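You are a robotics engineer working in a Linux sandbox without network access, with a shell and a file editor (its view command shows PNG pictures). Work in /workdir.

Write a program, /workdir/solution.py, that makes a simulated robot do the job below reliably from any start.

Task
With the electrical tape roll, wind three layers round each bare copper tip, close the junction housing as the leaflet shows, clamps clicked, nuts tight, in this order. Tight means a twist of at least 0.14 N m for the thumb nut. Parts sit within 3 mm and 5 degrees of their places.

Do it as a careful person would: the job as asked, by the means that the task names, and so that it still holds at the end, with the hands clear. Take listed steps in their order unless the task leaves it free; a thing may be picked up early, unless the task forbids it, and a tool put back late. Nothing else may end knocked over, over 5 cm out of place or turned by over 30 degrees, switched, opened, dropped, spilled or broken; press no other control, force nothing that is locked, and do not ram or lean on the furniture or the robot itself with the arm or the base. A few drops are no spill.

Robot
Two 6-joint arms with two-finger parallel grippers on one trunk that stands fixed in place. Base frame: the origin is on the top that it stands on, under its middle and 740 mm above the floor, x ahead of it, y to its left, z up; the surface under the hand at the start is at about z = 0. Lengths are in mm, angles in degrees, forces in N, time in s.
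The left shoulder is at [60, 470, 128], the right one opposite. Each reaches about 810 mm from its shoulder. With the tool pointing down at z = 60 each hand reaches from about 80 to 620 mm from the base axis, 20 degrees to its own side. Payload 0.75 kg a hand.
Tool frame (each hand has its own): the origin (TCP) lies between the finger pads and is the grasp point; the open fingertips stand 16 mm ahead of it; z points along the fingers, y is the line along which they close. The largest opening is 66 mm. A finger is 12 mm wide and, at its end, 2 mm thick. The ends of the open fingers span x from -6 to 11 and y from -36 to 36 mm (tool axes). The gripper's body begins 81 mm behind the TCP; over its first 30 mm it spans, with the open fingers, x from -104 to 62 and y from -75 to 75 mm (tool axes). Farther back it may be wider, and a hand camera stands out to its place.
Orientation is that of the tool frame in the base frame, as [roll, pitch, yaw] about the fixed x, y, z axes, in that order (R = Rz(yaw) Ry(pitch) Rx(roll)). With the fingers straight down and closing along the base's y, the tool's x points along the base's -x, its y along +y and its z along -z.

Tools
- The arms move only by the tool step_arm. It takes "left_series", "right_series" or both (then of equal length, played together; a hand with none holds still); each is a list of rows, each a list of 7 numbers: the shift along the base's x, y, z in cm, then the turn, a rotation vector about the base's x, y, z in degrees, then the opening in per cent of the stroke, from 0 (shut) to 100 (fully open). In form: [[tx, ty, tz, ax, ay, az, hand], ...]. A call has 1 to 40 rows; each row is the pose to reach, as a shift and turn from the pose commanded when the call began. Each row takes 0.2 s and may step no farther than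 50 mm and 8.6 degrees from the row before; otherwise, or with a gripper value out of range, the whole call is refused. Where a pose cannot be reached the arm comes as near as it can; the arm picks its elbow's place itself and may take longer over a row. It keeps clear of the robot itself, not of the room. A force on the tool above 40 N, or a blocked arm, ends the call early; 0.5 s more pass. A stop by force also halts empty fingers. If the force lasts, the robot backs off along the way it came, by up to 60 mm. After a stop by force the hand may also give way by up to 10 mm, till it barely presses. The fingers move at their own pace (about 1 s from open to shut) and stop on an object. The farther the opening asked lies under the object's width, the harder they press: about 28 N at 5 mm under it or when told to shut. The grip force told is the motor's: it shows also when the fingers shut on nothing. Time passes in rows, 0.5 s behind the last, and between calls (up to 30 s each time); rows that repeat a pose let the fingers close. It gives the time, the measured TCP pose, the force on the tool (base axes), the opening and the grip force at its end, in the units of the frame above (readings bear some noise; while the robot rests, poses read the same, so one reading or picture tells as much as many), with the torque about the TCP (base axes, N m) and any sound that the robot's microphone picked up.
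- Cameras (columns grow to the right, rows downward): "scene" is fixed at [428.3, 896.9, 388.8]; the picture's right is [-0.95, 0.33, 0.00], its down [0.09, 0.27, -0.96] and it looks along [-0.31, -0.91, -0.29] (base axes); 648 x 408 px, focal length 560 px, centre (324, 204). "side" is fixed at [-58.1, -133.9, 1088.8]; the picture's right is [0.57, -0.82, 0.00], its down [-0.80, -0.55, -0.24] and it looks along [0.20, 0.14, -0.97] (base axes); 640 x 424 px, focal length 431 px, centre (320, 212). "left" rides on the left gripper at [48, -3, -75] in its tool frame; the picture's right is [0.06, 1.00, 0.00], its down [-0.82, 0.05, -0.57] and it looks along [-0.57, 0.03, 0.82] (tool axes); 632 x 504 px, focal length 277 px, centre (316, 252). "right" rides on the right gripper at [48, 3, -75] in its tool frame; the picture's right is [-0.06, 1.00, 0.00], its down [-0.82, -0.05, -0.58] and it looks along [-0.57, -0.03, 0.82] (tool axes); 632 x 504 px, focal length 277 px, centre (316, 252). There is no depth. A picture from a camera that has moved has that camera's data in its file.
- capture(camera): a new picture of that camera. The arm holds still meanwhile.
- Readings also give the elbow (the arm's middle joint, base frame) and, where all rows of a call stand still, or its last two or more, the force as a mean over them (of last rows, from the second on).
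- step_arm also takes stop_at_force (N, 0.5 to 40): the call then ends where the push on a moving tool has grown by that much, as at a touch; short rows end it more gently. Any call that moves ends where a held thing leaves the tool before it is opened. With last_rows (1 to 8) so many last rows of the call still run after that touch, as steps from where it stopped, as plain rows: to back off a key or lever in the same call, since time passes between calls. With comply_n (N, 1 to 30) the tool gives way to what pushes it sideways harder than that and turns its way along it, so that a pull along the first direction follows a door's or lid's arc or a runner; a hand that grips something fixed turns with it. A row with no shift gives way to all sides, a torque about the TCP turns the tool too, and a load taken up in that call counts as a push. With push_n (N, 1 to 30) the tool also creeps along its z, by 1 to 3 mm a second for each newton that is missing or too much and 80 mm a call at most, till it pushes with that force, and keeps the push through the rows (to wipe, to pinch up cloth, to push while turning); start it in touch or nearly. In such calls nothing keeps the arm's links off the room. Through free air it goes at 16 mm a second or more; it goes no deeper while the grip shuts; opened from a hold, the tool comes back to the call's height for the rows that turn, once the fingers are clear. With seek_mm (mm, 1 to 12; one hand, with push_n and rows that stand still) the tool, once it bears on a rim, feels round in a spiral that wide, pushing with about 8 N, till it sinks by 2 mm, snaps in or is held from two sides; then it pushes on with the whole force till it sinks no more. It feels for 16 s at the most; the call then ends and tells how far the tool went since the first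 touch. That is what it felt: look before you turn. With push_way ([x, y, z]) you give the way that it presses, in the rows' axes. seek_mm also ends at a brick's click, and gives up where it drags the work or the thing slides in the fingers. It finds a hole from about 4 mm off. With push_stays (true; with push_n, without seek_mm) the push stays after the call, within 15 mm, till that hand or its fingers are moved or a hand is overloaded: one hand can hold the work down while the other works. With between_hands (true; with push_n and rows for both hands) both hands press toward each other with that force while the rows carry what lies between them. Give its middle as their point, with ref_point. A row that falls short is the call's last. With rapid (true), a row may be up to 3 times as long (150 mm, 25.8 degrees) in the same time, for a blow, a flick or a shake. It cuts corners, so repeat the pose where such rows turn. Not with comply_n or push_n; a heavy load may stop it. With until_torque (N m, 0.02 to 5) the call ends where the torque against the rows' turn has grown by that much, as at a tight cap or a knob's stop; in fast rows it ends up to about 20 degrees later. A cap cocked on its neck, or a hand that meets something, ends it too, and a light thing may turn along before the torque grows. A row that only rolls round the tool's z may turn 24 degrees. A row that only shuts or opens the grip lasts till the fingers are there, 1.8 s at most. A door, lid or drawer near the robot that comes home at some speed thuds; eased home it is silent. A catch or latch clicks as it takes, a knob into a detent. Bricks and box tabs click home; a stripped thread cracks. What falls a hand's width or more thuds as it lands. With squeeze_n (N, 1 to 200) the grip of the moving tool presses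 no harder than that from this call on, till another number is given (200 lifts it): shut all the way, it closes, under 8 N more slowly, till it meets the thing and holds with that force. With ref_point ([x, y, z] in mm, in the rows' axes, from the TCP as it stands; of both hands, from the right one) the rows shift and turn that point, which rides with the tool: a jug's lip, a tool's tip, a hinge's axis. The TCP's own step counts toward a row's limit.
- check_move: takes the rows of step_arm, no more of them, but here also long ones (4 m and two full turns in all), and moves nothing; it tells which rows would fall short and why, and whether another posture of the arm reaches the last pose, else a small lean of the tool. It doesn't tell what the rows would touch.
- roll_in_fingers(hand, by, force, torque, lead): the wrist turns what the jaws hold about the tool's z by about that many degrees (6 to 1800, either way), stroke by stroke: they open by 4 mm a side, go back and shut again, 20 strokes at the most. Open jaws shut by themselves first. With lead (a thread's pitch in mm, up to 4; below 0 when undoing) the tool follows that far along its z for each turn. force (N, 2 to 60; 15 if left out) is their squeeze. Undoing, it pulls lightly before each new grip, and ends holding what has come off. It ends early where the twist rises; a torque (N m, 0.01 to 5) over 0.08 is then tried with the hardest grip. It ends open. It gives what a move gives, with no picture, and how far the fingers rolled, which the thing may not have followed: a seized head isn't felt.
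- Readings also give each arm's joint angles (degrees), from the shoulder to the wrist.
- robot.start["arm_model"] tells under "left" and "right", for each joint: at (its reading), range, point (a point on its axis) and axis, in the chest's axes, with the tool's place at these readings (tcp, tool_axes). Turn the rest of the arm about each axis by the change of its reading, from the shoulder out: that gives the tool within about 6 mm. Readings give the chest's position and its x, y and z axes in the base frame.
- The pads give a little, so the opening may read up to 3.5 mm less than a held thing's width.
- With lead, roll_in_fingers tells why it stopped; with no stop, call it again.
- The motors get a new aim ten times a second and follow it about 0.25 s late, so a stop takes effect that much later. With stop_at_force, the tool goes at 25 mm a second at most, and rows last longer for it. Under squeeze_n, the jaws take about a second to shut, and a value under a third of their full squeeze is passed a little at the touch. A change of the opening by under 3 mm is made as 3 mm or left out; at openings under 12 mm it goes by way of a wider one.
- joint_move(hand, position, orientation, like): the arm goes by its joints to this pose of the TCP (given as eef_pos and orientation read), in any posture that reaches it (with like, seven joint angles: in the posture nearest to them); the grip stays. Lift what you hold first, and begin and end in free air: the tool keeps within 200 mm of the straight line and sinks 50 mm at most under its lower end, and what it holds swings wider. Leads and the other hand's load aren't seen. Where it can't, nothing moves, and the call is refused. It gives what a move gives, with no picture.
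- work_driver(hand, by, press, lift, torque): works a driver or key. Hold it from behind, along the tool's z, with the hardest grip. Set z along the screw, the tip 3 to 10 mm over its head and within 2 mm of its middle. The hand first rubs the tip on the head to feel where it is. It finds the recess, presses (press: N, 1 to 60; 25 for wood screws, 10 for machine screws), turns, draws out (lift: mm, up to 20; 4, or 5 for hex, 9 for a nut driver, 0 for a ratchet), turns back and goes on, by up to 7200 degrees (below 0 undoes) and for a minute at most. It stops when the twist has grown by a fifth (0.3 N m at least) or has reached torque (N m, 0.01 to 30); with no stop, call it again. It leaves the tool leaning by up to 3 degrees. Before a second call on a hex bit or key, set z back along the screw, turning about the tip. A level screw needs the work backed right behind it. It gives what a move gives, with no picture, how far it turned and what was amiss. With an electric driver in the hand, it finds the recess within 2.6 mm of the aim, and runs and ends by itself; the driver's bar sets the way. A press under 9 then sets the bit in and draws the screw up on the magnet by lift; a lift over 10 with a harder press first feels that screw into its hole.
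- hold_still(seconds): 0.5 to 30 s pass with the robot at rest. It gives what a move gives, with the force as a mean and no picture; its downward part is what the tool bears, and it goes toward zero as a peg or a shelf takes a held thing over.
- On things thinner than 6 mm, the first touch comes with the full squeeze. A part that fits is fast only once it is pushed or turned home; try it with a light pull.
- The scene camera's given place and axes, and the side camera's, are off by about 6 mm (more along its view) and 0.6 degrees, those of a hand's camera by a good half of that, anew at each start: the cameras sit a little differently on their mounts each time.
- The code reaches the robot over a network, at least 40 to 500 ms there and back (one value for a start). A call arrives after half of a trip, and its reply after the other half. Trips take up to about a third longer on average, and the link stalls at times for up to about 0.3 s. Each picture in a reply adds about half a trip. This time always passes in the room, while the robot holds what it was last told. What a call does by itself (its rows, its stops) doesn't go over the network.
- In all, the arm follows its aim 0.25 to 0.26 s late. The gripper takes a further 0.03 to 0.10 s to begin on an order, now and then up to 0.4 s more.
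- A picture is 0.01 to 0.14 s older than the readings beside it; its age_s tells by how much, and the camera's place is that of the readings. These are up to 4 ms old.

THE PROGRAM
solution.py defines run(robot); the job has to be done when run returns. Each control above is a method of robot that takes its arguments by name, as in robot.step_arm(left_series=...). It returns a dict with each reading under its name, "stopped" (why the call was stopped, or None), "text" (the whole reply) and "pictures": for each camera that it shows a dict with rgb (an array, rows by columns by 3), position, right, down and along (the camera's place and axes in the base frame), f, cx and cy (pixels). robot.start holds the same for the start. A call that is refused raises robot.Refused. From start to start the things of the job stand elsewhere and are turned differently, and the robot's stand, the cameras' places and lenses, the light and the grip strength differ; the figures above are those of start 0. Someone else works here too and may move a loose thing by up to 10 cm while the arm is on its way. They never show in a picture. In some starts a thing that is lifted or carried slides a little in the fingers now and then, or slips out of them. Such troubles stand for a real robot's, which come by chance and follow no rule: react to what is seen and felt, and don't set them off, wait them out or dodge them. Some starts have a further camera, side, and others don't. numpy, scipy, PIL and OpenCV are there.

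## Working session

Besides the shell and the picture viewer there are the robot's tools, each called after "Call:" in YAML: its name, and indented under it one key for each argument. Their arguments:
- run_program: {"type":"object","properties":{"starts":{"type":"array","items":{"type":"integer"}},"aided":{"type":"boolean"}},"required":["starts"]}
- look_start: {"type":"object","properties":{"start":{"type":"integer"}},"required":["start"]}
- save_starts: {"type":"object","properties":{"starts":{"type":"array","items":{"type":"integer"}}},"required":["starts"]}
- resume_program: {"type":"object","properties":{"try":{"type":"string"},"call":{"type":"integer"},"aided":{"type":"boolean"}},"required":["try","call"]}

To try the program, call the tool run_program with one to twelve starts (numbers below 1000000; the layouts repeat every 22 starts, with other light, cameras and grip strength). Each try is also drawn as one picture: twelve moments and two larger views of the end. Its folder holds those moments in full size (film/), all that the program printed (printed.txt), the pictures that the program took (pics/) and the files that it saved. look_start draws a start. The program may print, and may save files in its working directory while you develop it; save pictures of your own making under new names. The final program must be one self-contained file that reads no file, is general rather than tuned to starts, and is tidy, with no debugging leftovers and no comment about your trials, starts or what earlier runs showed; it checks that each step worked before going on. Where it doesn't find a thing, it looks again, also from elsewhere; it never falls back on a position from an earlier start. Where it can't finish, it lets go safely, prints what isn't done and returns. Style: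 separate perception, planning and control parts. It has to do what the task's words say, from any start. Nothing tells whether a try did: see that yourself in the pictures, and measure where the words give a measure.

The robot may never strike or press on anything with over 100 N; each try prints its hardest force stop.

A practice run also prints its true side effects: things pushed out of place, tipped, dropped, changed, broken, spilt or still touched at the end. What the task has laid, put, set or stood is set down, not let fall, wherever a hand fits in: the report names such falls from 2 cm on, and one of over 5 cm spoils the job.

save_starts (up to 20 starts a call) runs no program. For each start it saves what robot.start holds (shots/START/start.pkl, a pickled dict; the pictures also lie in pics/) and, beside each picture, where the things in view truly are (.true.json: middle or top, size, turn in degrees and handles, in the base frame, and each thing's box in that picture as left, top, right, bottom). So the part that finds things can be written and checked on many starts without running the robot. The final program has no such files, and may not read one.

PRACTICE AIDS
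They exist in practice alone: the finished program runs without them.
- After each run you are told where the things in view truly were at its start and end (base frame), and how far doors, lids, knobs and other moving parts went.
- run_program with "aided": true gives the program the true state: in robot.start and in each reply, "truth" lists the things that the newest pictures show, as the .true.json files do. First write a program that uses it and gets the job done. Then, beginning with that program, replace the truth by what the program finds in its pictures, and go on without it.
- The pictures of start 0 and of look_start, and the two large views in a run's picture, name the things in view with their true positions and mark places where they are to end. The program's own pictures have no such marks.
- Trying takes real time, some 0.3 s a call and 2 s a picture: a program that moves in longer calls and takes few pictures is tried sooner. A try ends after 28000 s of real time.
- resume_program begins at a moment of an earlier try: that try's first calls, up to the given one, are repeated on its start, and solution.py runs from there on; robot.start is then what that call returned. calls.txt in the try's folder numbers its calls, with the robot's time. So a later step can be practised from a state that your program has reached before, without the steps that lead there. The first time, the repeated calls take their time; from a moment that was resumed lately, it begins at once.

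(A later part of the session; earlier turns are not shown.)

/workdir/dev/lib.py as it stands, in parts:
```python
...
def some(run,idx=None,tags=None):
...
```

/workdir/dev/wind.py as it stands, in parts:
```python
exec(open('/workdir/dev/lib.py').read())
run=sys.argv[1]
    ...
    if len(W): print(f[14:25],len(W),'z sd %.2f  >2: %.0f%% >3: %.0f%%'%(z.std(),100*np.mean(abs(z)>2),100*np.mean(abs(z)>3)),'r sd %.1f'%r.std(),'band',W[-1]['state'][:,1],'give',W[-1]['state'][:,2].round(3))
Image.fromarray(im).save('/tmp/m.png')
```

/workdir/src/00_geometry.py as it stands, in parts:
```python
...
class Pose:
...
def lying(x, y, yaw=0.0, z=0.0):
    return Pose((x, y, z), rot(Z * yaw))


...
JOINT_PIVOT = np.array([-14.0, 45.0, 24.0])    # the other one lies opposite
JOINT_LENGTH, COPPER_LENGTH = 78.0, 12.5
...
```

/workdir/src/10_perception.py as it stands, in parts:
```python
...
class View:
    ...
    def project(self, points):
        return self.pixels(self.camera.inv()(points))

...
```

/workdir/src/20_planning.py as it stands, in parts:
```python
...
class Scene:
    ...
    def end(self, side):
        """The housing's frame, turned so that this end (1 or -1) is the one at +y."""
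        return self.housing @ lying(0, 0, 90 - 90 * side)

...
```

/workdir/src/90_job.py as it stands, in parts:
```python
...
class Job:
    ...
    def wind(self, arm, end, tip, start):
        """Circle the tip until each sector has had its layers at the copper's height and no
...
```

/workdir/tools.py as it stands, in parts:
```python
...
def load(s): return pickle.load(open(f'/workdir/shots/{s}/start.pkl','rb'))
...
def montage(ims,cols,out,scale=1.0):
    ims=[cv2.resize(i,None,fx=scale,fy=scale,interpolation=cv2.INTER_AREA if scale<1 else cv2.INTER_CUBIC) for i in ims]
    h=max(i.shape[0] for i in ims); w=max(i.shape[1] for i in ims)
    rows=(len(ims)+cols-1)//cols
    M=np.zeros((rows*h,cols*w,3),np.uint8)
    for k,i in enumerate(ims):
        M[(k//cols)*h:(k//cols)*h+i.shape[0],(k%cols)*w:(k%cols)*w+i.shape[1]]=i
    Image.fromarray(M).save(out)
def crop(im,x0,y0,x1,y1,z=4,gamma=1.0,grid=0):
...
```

```bash
cd /workdir && for s in 27 31 36 37 40 41; do echo $s; grep "bare_copper" runs/016_start$s/trace.txt | tr '\n' ' ' | sed 's/bare_copper//g'; echo; done; cat runs/016_start27/printed.txt; cat tools.py
```

```text
27
     [-0.2 -0.2 -0.3]      [-0.1 -0.1 -0.1]      [ 0.1 -0.1 -0.4]      [-0.  -0.1 -0.2]      [2.7 3.  2.7]      [0.1 0.2 0.2]      [-0.   0.1  0.1]      [0.  0.1 0.2] 
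31
     [-0.3 -0.5 -0.2]      [-0.6 -0.6 -0.5]      [-0.5 -0.6 -0.5]      [-0.6 -0.7 -0.5]      [1.8 2.2 3.2]      [0.2 0.1 0.3]      [0.2 0.1 0.4]      [0.2 0.3 0.4] 
36
     [-0.3 -0.4 -0.3]      [-0.2 -0.2 -0.1]      [-0.2 -0.1 -0.2]      [-0.1 -0.2 -0.3]      [2.7 2.1 2.3]      [-0.   0.1  0.1]      [-0.   0.1  0.1]      [ 0.1  0.1 -0. ] 
37
     [-0.1 -0.1  0.1]      [ 0.3  0.1 -0. ]      [ 0.4  0.2 -0. ]      [-0.1 -0.1 -0.3]      [0.1 0.2 0.6]      [0.2 0.3 0.3]      [0.4 0.  0.3]      [0.2 0.2 0.3] 
40
     [-0.3 -0.5 -0.5]      [-0.3 -0.3 -0.3]      [-0.4 -0.4 -0.3]      [-0.4 -0.3 -0.4]      [3.  2.7 2.8]      [0.1 0.1 0.1]      [0. 0. 0.]      [-0.   0.1 -0. ] 
41
     [-0.3 -0.3 -0.4]      [-0.1 -0.2 -0.3]      [-0.5 -0.5 -0.4]      [-0.4 -0.3 -0.3]      [-0.1 -0.  -0.1]      [-0.3 -0.3 -0.1]      [ 0.1  0.1 -0. ]      [-0.1  0.1  0.2] 
All steps are done.
import pickle, json, numpy as np, cv2
from PIL import Image
def load(s): return pickle.load(open(f'/workdir/shots/{s}/start.pkl','rb'))
def truth(s,c='scene'): return json.load(open(f'/workdir/shots/{s}/pics/000_{c}.true.json'))['things']
def montage(ims,cols,out,scale=1.0):
    ims=[cv2.resize(i,None,fx=scale,fy=scale,interpolation=cv2.INTER_AREA if scale<1 else cv2.INTER_CUBIC) for i in ims]
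    h=max(i.shape[0] for i in ims); w=max(i.shape[1] for i in ims)
    rows=(len(ims)+cols-1)//cols
    M=np.zeros((rows*h,cols*w,3),np.uint8)
    for k,i in enumerate(ims):
        M[(k//cols)*h:(k//cols)*h+i.shape[0],(k%cols)*w:(k%cols)*w+i.shape[1]]=i
    Image.fromarray(M).save(out)
def crop(im,x0,y0,x1,y1,z=4,gamma=1.0,grid=0):
    c=im[max(y0,0):y1,max(x0,0):x1]
    if gamma!=1: c=(255*(c/255.)**gamma).astype(np.uint8)
    c=cv2.resize(c,None,fx=z,fy=z,interpolation=cv2.INTER_CUBIC)
    if grid:
        for x in range((x0//grid+1)*grid,x1,grid):
            cv2.line(c,(int((x-x0+.5)*z),0),(int((x-x0+.5)*z),8),(255,255,0),1); cv2.putText(c,str(x),(int((x-x0)*z)-10,20),0,0.4,(255,255,0),1)
        for y in range((y0//grid+1)*grid,y1,grid):
            cv2.line(c,(0,int((y-y0+.5)*z)),(8,int((y-y0+.5)*z)),(255,255,0),1); cv2.putText(c,str(y),(10,int((y-y0)*z)+5),0,0.4,(255,255,0),1)
    return c
def pics(f):
    L=pickle.load(open(f,'rb'))
    return [dict(list(r['pictures'].values())[0],cam=list(r['pictures'])[0]) for r in L]
```

```bash
cd /workdir && sed -n 386,500p runs/016_start27/trace.txt | grep -v "^  \. .*swing" | cut -c1-200
```

```text
TRUE roll [([120.0, -65.0, 97.0], 0, 0.0)] est [116.2 -66.4  95.9] tip [161.7 -57.2  95.7]
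   fit tape roll off [-0.1 -0.2  1.4 -0.6  1.3 -0. ] 0.91 148
   fit tape roll off [-0.2 -0.4  2.3 -1.1  1.  -0.1] 0.68 109
   housing [-0.11  0.09  0.11  0.04  0.02 -0.05] 0.82 235
    bare_copper [-0.  -0.1 -0.2]
  . 285.7 r tape<run 11 [122.8 -62.6 193.4] F [ 1.4  0.3 -6.2] g 47.8 
  . 289.6 r tape<run 16 [122.  -61.2 333. ] F [-0.5 -7.7 -6.2] g 47.8 
STEP taping the right tip 289.6 03:52:26 283 MB
  . 293.3 r travel<stick_on 14 [ 148.  -153.2  147.1] F [0.1 5.  1.6] g 47.8 
#43 r look_at_held<stick_on [ 148.  -153.2  147.1] t 293.3
   fit tape roll off [ 0.2  0.   1.  -0.3  0.6  0. ] 0.74 120
   fit tape roll off [ 0.5  0.2  1.   0.4 -0.3 -0. ] 0.79 125
   housing [-0.52 -0.12  1.31  0.12  0.18 -0.04] 0.68 181
  . 296.4 r align<stick_on 10 [ 157.5 -150.   105.8] F [-0.3  0.6  1.5] g 47.8 
  . 297.5 r align<stick_on 2 [ 157.8 -150.4  105.8] F [ 0.8  0.8 -3. ] g 47.8 
#44 r look_at_held<align [ 157.8 -150.4  105.8] t 297.5
   fit tape roll off [-0.  -0.2  1.5 -0.9  1.4  0. ] 0.87 141
   fit tape roll off [ 0.1 -0.3  2.1 -0.9  0.3  0. ] 0.67 106
   housing [ 0.62 -0.02 -0.68  0.08 -0.07  0.05] 0.79 172
  . 300.5 r stick_on<tape 10 [ 167.4 -147.   105.5] F [-5.2 -5.1 -1.9] g 47.8 
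   orbit -169 r 46.4 z 0.7 e [0.4 0.4 0.7]
   orbit -168 r 47.2 z -2.0 e [-0.  -0.8 -2. ]
   orbit -169 r 47.0 z 1.0 e [-0.1 -0.   1. ]
   orbit 175 r 46.6 z 0.3 e [0.5 0.5 0.3]
   orbit 161 r 48.0 z 0.1 e [-1.   0.3  0.1]
   orbit 146 r 47.0 z -0.1 e [ 0.2  0.4 -0.1]
   orbit 131 r 46.9 z -0.0 e [-0.1 -0.2 -0. ]
   orbit 116 r 46.8 z -0.5 e [-0.2 -0.3 -0.5]
   orbit 101 r 47.3 z 0.6 e [0.3 0.3 0.7]
#45 r look_at_held<wind [185.4 -97.  106.9] t 313.4
TRUE roll [([186.0, -99.0, 97.0], 1, -1.0)] est [ 182.2 -100.4   96.4] tip [ 190.9 -146.9   95.7]
   fit tape roll off [ 0.7  0.5  0.5  1.2 -0.8 -0. ] 0.78 125
   fit tape roll off [ 0.2  0.1  1.5  0.6  0.3 -0.1] 0.67 106
   housing [ 0.17 -0.14  0.07 -0.01  0.03  0.02] 0.84 209
   orbit 86 r 46.7 z 0.3 e [-0.4 -0.3  0.4]
   orbit 71 r 47.0 z 0.2 e [ 0.2 -0.1  0.3]
   orbit 55 r 46.5 z -0.7 e [ 0.4 -0.8 -0.7]
   orbit 42 r 47.4 z 1.0 e [0.  0.6 1. ]
   orbit 27 r 48.2 z -0.2 e [ 0.9  0.9 -0.2]
   orbit 12 r 47.2 z -0.5 e [ 0.1  0.6 -0.4]
#46 r look_at_held<wind [ 239.9 -134.1  106.5] t 323.0
TRUE roll [([239.0, -137.0, 97.0], 3, 0.0)] est [ 237.1 -137.2   95.3] tip [ 190.9 -146.9   95.7]
   fit tape roll off [ 0.6  0.4  0.5  0.8 -0.4  0. ] 0.78 127
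   fit tape roll off [ 0.8 -0.3  5.3  1.7 -6.  -0.4] 0.40 61
   housing [ 0.29 -0.06 -0.24 -0.01  0.28  0.1 ] 0.92 184
   orbit -3 r 47.8 z 1.2 e [0.9 0.4 1.2]
   orbit -19 r 46.5 z 0.6 e [-0.4  0.4  0.6]
   orbit -34 r 47.0 z 0.5 e [-0.2 -0.2  0.5]
   orbit -49 r 46.3 z 1.1 e [-0.5  0.5  1.1]
   orbit -65 r 47.0 z 0.3 e [-0.4 -0.3  0.4]
   orbit -80 r 47.7 z 0.5 e [-0.3 -0.7  0.5]
#47 r look_at_held<wind [ 202.4 -190.6  107.5] t 332.5
TRUE roll [([201.0, -192.0, 97.0], 2, 0.0)] est [ 199.6 -193.7   96.2] tip [ 190.9 -146.9   95.7]
   fit tape roll off [ 0.1 -0.   1.2 -0.3  1.   0. ] 0.79 128
   fit tape roll off [ 0.2 -0.   1.5 -0.   0.3  0.1] 0.74 119
   housing [ 0.15  0.23 -0.2  -0.15 -0.08 -0.03] 0.90 175
   orbit -94 r 46.6 z 1.0 e [0.3 0.3 1. ]
   orbit -109 r 47.0 z 0.7 e [-0.4  0.1  0.7]
   orbit -124 r 46.8 z -1.0 e [ 0.3  0.1 -1. ]
   orbit -138 r 46.2 z -0.5 e [ 0.9  0.2 -0.6]
   orbit -155 r 47.8 z -0.5 e [-1.2  0.7 -0.5]
   orbit -168 r 47.3 z -0.4 e [-0.1 -0.5 -0.4]
#48 r look_at_held<wind [ 147.7 -153.   106. ] t 342.1
TRUE roll [([147.0, -154.0, 96.0], 1, 0.0)] est [ 144.6 -156.4   95.3] tip [ 190.9 -146.9   95.7]
   fit tape roll off [-0.1 -0.2  1.5 -0.9  1.3 -0. ] 0.90 145
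   fit tape roll off [ 0.3 -0.   1.6 -0.2 -0.5  0.3] 0.68 109
   housing [-0.78  0.32  0.7   0.18  0.02  0.18] 0.65 155
    bare_copper [2.7 3.  2.7]
   orbit 177 r 47.0 z -0.3 e [-0.1 -0.9 -0.4]
   orbit 162 r 48.2 z -0.9 e [-1.2 -0.1 -0.9]
   orbit 146 r 47.5 z -0.7 e [-0.3  0.5 -0.7]
   orbit 131 r 47.4 z -1.0 e [-0.   0.5 -1.1]
   orbit 116 r 46.5 z -0.4 e [ 0.1 -0.5 -0.4]
   orbit 100 r 46.5 z 0.9 e [ 0.8 -0.4  0.9]
#49 r look_at_held<wind [185.9 -97.6 107.1] t 351.7
TRUE roll [([186.0, -99.0, 97.0], 1, 0.0)] est [ 182.6 -101.1   96.7] tip [ 190.9 -146.9   95.7]
   fit tape roll off [ 0.  -0.1  1.3 -0.4  1.2 -0. ] 0.81 131
   fit tape roll off [ 0.  -0.2  1.7 -0.3  0.8 -0.2] 0.70 111
   housing [-0.03  0.18  0.05  0.06 -0.02  0.01] 0.86 216
   orbit 87 r 46.5 z 1.4 e [-0.6 -0.5  1.4]
```

```bash
cd /workdir && cat > /tmp/a.py <<'E'
exec(open('/workdir/dev/lib.py').read())
run=sys.argv[1];side=int(sys.argv[2]);a,b=int(sys.argv[3]),int(sys.argv[4])
ims=[]
for v in some(run,range(a,b)):
    H=Pose(*v.d['H']);end=H@lying(0,0,90-90*side)
    c=end(JOINT_PIVOT+Z*(JOINT_LENGTH-6))
    u=v.project(c).astype(int)
    im=np.zeros((1000,1000,3),np.uint8);im[200:200+504,200:200+632]=v.rgb
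    u=np.clip(u,-100,700)+200
    t=crop(im,u[0]-60,u[1]-60,u[0]+60,u[1]+60,z=2,gamma=.6)
    cv2.putText(t,str(v.i),(3,15),0,.5,(255,255,0));ims.append(t)
montage(ims,6,'/tmp/m.png')
E
grep "^#" runs/016_start27/trace.txt | awk '{print $1,$3}' | tr '\n' ' '
```

```text
#0 sweep<get_bearings #1 sweep<get_bearings #2 sweep<get_bearings #3 sweep<get_bearings #4 sweep<get_bearings #5 sweep<get_bearings #6 sweep<get_bearings #7 sweep<get_bearings #8 sweep<get_bearings #9 sweep<get_bearings #10 sweep<get_bearings #11 sweep<get_bearings #12 calibrate<get_bearings #13 calibrate<get_bearings #14 calibrate<get_bearings #15 calibrate<get_bearings #16 calibrate<get_bearings #17 calibrate<get_bearings #18 calibrate<get_bearings #19 calibrate<get_bearings #20 calibrate<get_bearings #21 calibrate<get_bearings #22 track<pick #23 track<pick #24 look_at_held<pick #25 look_at_held<stick_on #26 look_at_held<align #27 look_at_held<wind #28 look_at_held<wind #29 look_at_held<wind #30 look_at_held<wind #31 look_at_held<wind #32 look_at_held<wind #33 look_at_held<wind #34 look_at_held<wind #35 look_at_held<wind #36 look_at_held<wind #37 look_at_held<wind #38 look_at_held<wind #39 look_at_held<wind #40 look_at_held<wind #41 look_at_held<wind #42 look_at_held<wind #43 look_at_held<stick_on #44 look_at_held<align #45 look_at_held<wind #46 look_at_held<wind #47 look_at_held<wind #48 look_at_held<wind #49 look_at_held<wind #50 look_at_held<wind #51 look_at_held<wind #52 look_at_held<wind #53 look_at_held<wind #54 look_at_held<wind #55 look_at_held<wind #56 look_at_held<wind #57 look_at_held<wind #58 look_at_held<wind #59 look_at_held<wind #60 look_at_held<wind #61 look_at_held<set_down 
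```

```bash
cd /workdir && python /tmp/a.py 016_start27 -1 43 61 && cp /tmp/m.png /tmp/m2.png && python /tmp/a.py 016_start27 1 25 43
```

```text
(no output)
```

View /tmp/m2.png

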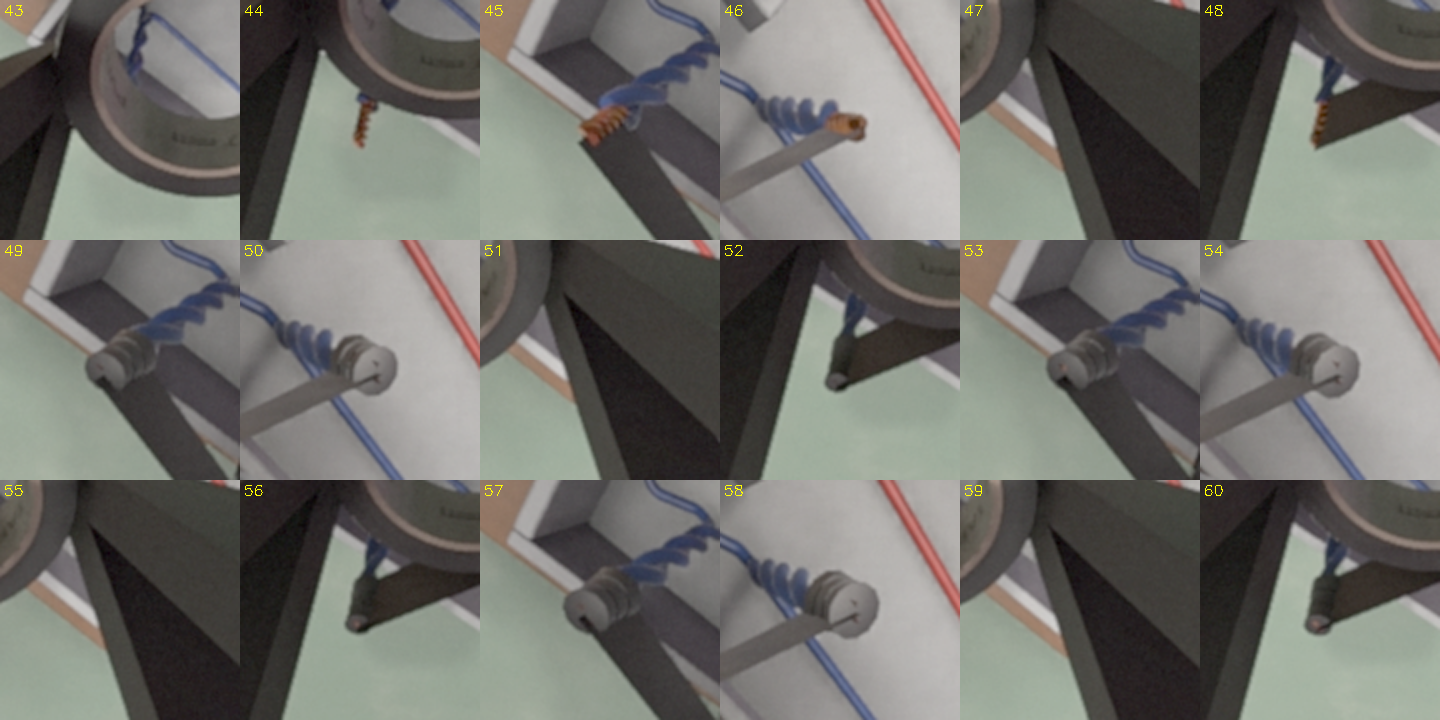

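View /tmp/m.png

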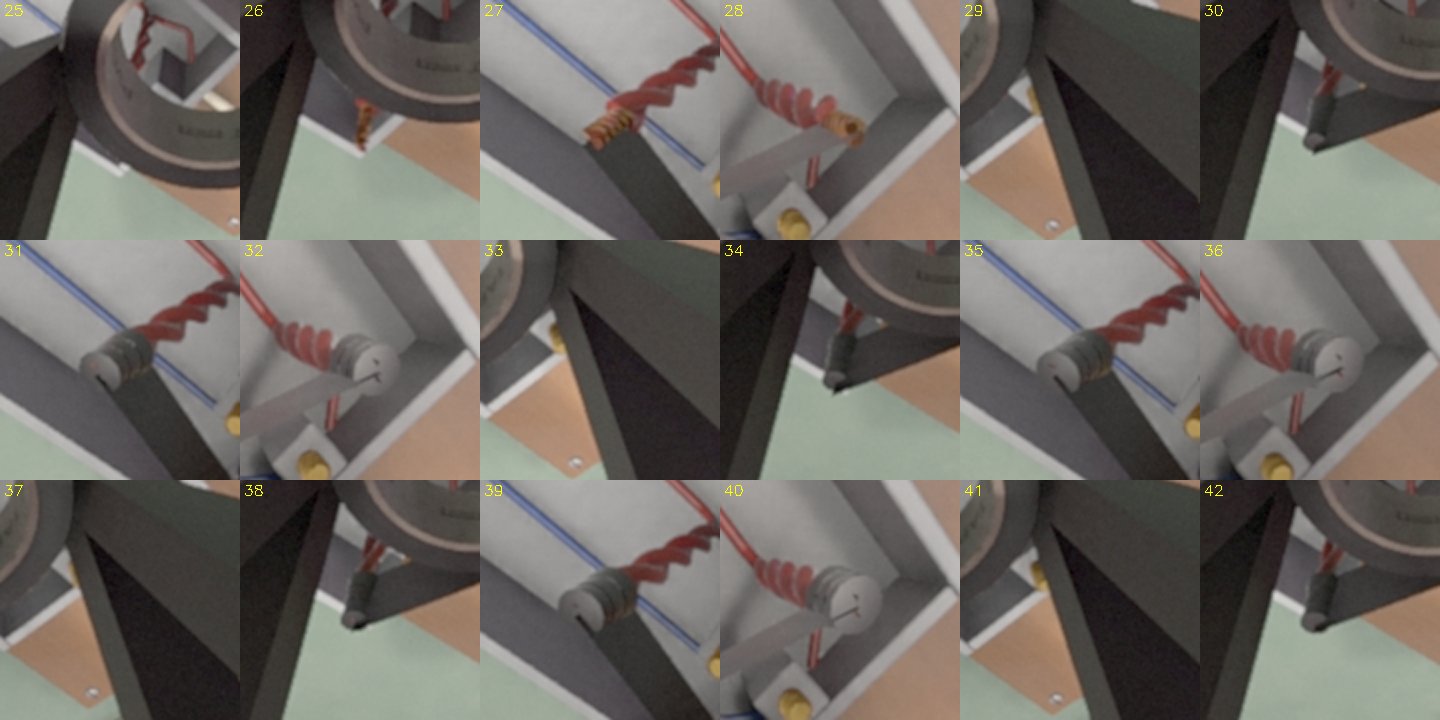

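```bash
cd /workdir && grep -h "NUT\|heard" runs/015_start36/trace.txt | cut -c1-170 | head -70
```

```text
grep: runs/015_start36/trace.txt: No such file or directory
```

```bash
cd /workdir && ls runs/015_start36 runs/015_start26 runs/014_start33; grep -l NUT runs/*/trace.txt; grep -h "NUT\|heard" $(grep -l NUT runs/01*/trace.txt | head -1) | cut -c1-170 | head -70
```

```text
runs/014_start33:
calls.pkl
calls.txt
cp_1.pkl
cp_10.pkl
cp_2.pkl
cp_4.pkl
cp_5.pkl
cp_6.pkl
cp_7.pkl
cp_8.pkl
cp_9.pkl
film
film.png
log.pkl
pics
printed.txt
solution.py
trace.txt

runs/015_start26:
calls.txt
film
film.png
pics
printed.txt
probe.pkl
solution.py

runs/015_start36:
calls.txt
film
film.png
pics
printed.txt
probe.pkl
solution.py
runs/014_start30/trace.txt
runs/014_start33/trace.txt
runs/014_start39/trace.txt
  >> 738.8 r heard: snap
  >> 914.9 r heard: snap | stopped in row 5 (right hand): the force on the tool passed its limit at 46 N (the readings are from after the stop); the commanded pose is now
NUT stroke depth 2.9 turned 300 gap 20.7 twist 0.01 ([180.0, -36.0, 65.0], 0, -143.0) ([180.0, -36.0, 64.0], 0, -90.0) False
NUT stroke depth 3.8 turned 300 gap 20.2 twist 0.10 ([180.0, -36.0, 64.0], 0, -90.0) ([180.0, -36.0, 63.0], 0, -7.0) False
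NUT stroke depth 4.5 turned 300 gap 20.0 twist 0.11 ([180.0, -36.0, 63.0], 0, -7.0) ([180.0, -36.0, 63.0], 0, 39.0) False
NUT stroke depth 5.4 turned 300 gap 20.0 twist 0.10 ([180.0, -36.0, 63.0], 0, 39.0) ([180.0, -36.0, 62.0], 0, 84.0) False
NUT stroke depth 6.4 turned 300 gap 20.0 twist 0.02 ([180.0, -36.0, 62.0], 0, 84.0) ([180.0, -36.0, 61.0], 0, 128.0) False
NUT stroke depth 7.3 turned 273 gap 20.0 twist 0.02 ([180.0, -36.0, 61.0], 0, 128.0) ([180.0, -36.0, 60.0], 0, -159.0) True
NUT step 2.4 lead 0.66 twist 0.24 gap 19.7 grip 31.6 [176.4 -38.1  69.7] ([180.0, -36.0, 60.0], 0, -159.0)
NUT step 5.3 lead 0.69 twist 0.35 gap 19.7 grip 32.3 [176.2 -38.   69.7] ([180.0, -36.0, 60.0], 0, -161.0)
NUT step 8.1 lead 0.92 twist 0.42 gap 19.7 grip 32.0 [176.1 -37.9  69.7] ([180.0, -36.0, 60.0], 0, -163.0)
NUT step 11.1 lead 0.98 twist 0.46 gap 19.7 grip 31.8 [176.  -37.9  69.7] ([180.0, -36.0, 60.0], 0, -165.0)
NUT step 13.7 lead 1.35 twist 0.53 gap 19.7 grip 32.2 [176.  -37.8  69.7] ([180.0, -36.0, 60.0], 0, -167.0)
NUT step 17.0 lead 1.05 twist 0.44 gap 20.2 grip 31.8 [175.8 -37.8  69.8] ([180.0, -36.0, 60.0], 0, -168.0)
NUT step 20.1 lead 0.93 twist 0.47 gap 20.4 grip 31.5 [175.6 -37.6  69.8] ([180.0, -36.0, 60.0], 0, -168.0)
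NUT step 23.0 lead 0.99 twist 0.35 gap 20.6 grip 32.0 [175.4 -37.4  69.8] ([180.0, -36.0, 60.0], 0, -168.0)
NUT step 26.0 lead 1.04 twist 0.40 gap 20.9 grip 31.6 [175.1 -37.1  69.9] ([180.0, -36.0, 60.0], 0, -168.0)
NUT step 29.3 lead 0.79 twist 0.34 gap 20.9 grip 32.0 [174.8 -36.9  69.8] ([180.0, -36.0, 60.0], 0, -169.0)
NUT step 32.3 lead 0.72 twist 0.32 gap 21.0 grip 31.6 [174.6 -36.8  69.8] ([180.0, -36.0, 60.0], 0, -169.0)
NUT step 35.1 lead 0.97 twist 0.27 gap 21.0 grip 32.0 [174.7 -36.8  69.8] ([180.0, -36.0, 60.0], 0, -169.0)
NUT test 0.15 turned 12.3 gap 19.7 True ([180.0, -36.0, 60.0], 0, -169.0)
NUT test 0.2 turned 13.9 gap 19.7 True ([180.0, -36.0, 60.0], 0, -169.0)
NUT test 0.25 turned 13.0 gap 19.7 True ([180.0, -36.0, 60.0], 0, -169.0)
NUT stroke depth 1.2 turned 300 gap 20.6 twist 0.04 ([180.0, -164.0, 65.0], 0, -12.0) ([180.0, -164.0, 64.0], 0, 46.0) False
NUT stroke depth 3.1 turned 299 gap 19.5 twist 0.12 ([180.0, -164.0, 64.0], 0, 46.0) ([180.0, -164.0, 63.0], 0, 123.0) False
NUT stroke depth 3.4 turned 299 gap 19.5 twist 0.15 ([180.0, -164.0, 63.0], 0, 123.0) ([180.0, -164.0, 63.0], 0, 169.0) False
NUT stroke depth 4.9 turned 299 gap 19.5 twist 0.13 ([180.0, -164.0, 63.0], 0, 168.0) ([180.0, -164.0, 62.0], 0, -147.0) False
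NUT stroke depth 4.8 turned 300 gap 20.6 twist 0.05 ([180.0, -164.0, 62.0], 0, -147.0) ([180.0, -164.0, 61.0], 0, -92.0) False
NUT stroke depth 5.8 turned 300 gap 19.5 twist 0.08 ([180.0, -164.0, 61.0], 0, -92.0) ([180.0, -164.0, 60.0], 0, -14.0) False
NUT stroke depth 6.9 turned 29 gap 20.9 twist -0.01 ([180.0, -164.0, 60.0], 0, -14.0) ([180.0, -164.0, 60.0], 0, -43.0) True
NUT step 2.4 lead 0.78 twist 0.16 gap 20.7 grip 31.7 [ 175.  -166.4   70.4] ([180.0, -164.0, 60.0], 0, -43.0)
NUT step 5.7 lead 0.46 twist 0.14 gap 20.4 grip 32.0 [ 174.9 -166.2   70.4] ([180.0, -164.0, 60.0], 0, -43.0)
NUT step 8.5 lead 0.70 twist 0.09 gap 20.2 grip 31.8 [ 174.6 -166.2   70.3] ([180.0, -164.0, 60.0], 0, -43.0)
NUT step 11.7 lead 0.54 twist 0.02 gap 19.7 grip 31.8 [ 174.4 -166.1   70.3] ([180.0, -164.0, 60.0], 0, -43.0)
NUT step 14.7 lead 0.47 twist 0.18 gap 19.7 grip 32.2 [ 174.1 -166.    70.3] ([180.0, -164.0, 60.0], 0, -43.0)
NUT step 17.1 lead 1.13 twist 0.32 gap 19.7 grip 31.8 [ 174.1 -165.8   70.3] ([180.0, -164.0, 60.0], 0, -43.0)
NUT step 20.2 lead 1.04 twist 0.42 gap 19.7 grip 32.5 [ 174.1 -165.4   70.2] ([180.0, -164.0, 60.0], 0, -46.0)
NUT step 22.8 lead 1.36 twist 0.46 gap 19.7 grip 32.0 [ 174.  -165.3   70.1] ([180.0, -164.0, 60.0], 0, -47.0)
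NUT step 25.6 lead 1.56 twist 0.47 gap 19.7 grip 32.0 [ 174.  -165.1   70.1] ([180.0, -164.0, 60.0], 0, -49.0)
NUT step 28.7 lead 1.55 twist 0.46 gap 20.2 grip 31.9 [ 174.2 -164.9   70.1] ([180.0, -164.0, 60.0], 0, -50.0)
NUT step 32.0 lead 1.16 twist 0.41 gap 20.4 grip 31.8 [ 173.9 -164.6   70.2] ([180.0, -164.0, 60.0], 0, -50.0)
NUT step 35.2 lead 0.96 twist 0.43 gap 20.6 grip 31.8 [ 173.7 -164.4   70.2] ([180.0, -164.0, 60.0], 0, -50.0)
NUT test 0.15 turned 25.0 gap 19.7 True ([180.0, -164.0, 60.0], 0, -51.0)
NUT test 0.2 turned 25.5 gap 19.7 True ([180.0, -164.0, 60.0], 0, -51.0)
NUT test 0.25 turned 25.4 gap 19.7 True ([180.0, -164.0, 60.0], 0, -51.0)
```

```bash
cd /workdir && cat > /tmp/b.py <<'E'
exec(open('/workdir/dev/lib.py').read())
for f in sorted(glob.glob('/workdir/runs/016*/wind.pkl')):
    W=pickle.load(open(f,'rb'));z=np.array([w['d'][2] for w in W])
    for k in(0,1):
        zz=z[99*k+3:99*k+99]
        print(f[14:25],k,'first',zz[:24].min().round(1),zz[:24].max().round(1),'cover1 lo/hi',np.mean(zz[:24]<2.25).round(2),np.mean(zz[:24]>-2.25).round(2),'all',(np.sum(zz<2)/24).round(2),(np.sum(zz>-2)/24).round(2),'settle',z[99*k:99*k+3].round(1))
E
python /tmp/b.py; grep -n "^#" runs/016_start31/trace.txt | awk '{print $1,$3}' | cut -d: -f2 | tr '\n' ' ' | cut -c500-
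```

```text
016_start27 0 first -2.9 2.3 cover1 lo/hi 0.96 0.96 all 3.96 3.88 settle [-3.4  0.1 -0.8]
016_start27 1 first -1.0 1.2 cover1 lo/hi 1.0 1.0 all 4.0 4.0 settle [ 0.7 -2.   1. ]
016_start31 0 first -1.6 1.7 cover1 lo/hi 1.0 1.0 all 3.96 3.92 settle [-1.3 -0.2 -1.5]
016_start31 1 first -4.3 1.6 cover1 lo/hi 1.0 0.92 all 3.96 3.71 settle [-1.8 -1.   0.8]
016_start36 0 first -3.8 3.8 cover1 lo/hi 0.92 0.96 all 3.92 3.79 settle [-5.9 -1.2 -0.5]
016_start36 1 first -1.4 1.4 cover1 lo/hi 1.0 1.0 all 4.0 4.0 settle [ 0.8 -0.8  0.2]
016_start37 0 first -2.4 1.5 cover1 lo/hi 1.0 0.96 all 4.0 3.92 settle [-1.7 -0.9 -0.9]
016_start37 1 first -0.8 0.9 cover1 lo/hi 1.0 1.0 all 4.0 4.0 settle [ 0.2 -1.6  1.4]
016_start40 0 first -7.3 5.6 cover1 lo/hi 0.88 0.88 all 3.88 3.71 settle [-7.3 -1.9 -0.3]
016_start40 1 first -1.5 1.0 cover1 lo/hi 1.0 1.0 all 4.0 3.96 settle [-0.2 -0.2 -0.7]
016_start41 0 first -3.7 4.3 cover1 lo/hi 0.92 0.96 all 3.92 3.88 settle [-2.3 -1.5 -0.6]
016_start41 1 first -2.8 1.1 cover1 lo/hi 1.0 0.96 all 4.0 3.88 settle [ 0.8  0.9 -0.1]
_bearings #21 calibrate<get_bearings #22 track<pick #23 track<pick #24 look_at_held<pick #25 look_at_held<set_down #26 track<pick #27 track<pick #28 look_at_held<pick #29 look_at_held<stick_on #30 look_at_held<align #31 look_at_held<align #32 look_at_held<align #33 look_at_held<wind #34 look_at_held<wind #35 look_at_held<wind #36 look_at_held<wind #37 look_at_held<wind #38 look_at_held<wind #39 look_at_held<wind #40 look_at_held<wind #41 look_at_held<wind #42 look_at_held<wind #43 look_at_held<wind #44 look_at_held<wind #45 look_at_held<wind #46 look_at_held<wind #47 look_at_held<wind #48 look_at_held<wind #49 look_at_held<stick_on #50 look_at_held<align #51 look_at_held<wind #52 look_at_held<wind #53 look_at_held<wind #54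 look_at_held<wind #55 look_at_held<wind #56 look_at_held<wind #57 look_at_held<wind #58 look_at_held<wind #59 look_at_held<wind #60 look_at_held<wind #61 look_at_held<wind #62 look_at_held<wind #63 look_at_held<wind #64 look_at_held<wind #65 look_at_held<wind #66 look_at_held<wind #67 look_at_held<set_down #68 track<pick #69 track<pick #70 look_at_held<pick #71 look_at_held<set_down 
```

```bash
cd /workdir && cat > /tmp/b.py <<'E'
exec(open('/workdir/dev/lib.py').read())
for f in sorted(glob.glob('/workdir/runs/016*/wind.pkl')):
    W=pickle.load(open(f,'rb'))
    print(f[14:25],'band0',W[0]['state'][:,1],'band',W[-1]['state'][:,1],'give',W[-1]['state'][:,2],'lev',np.abs([w['lev'] for w in W]).max(0))
E
python /tmp/b.py
```

```text
016_start27 band0 [0.31 0.49 0.47 0.14 0.1  0.23] band [0.37 0.59 0.39 0.12 0.08 0.26] give [0.1  0.03 0.03 0.14 0.09 0.  ] lev [7.44 0.67 5.75 3.32 3.48 0.  ]
016_start31 band0 [0.3  0.6  0.54 0.19 0.1  0.36] band [0.31 0.65 0.47 0.14 0.08 0.3 ] give [0.1  0.01 0.02 0.16 0.1  0.  ] lev [9.29 0.66 5.51 3.23 3.43 0.  ]
016_start36 band0 [0.32 0.48 0.47 0.11 0.07 0.29] band [0.33 0.69 0.42 0.09 0.08 0.27] give [0.1  0.02 0.03 0.16 0.09 0.  ] lev [9.06 1.22 5.7  3.19 3.44 0.  ]
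016_start37 band0 [0.24 0.49 0.53 0.09 0.12 0.21] band [0.3  0.59 0.46 0.13 0.1  0.18] give [0.1  0.02 0.04 0.14 0.09 0.  ] lev [7.61 0.51 5.64 3.3  3.48 0.  ]
016_start40 band0 [0.29 0.37 0.46 0.1  0.1  0.34] band [0.3  0.65 0.42 0.11 0.1  0.24] give [0.1  0.01 0.04 0.14 0.07 0.  ] lev [9.26 1.51 5.61 3.14 3.46 0.  ]
016_start41 band0 [0.35 0.45 0.41 0.09 0.2  0.22] band [0.36 0.65 0.38 0.13 0.08 0.19] give [0.11 0.02 0.04 0.14 0.07 0.  ] lev [9.11 0.86 5.79 3.2  3.45 0.  ]
```

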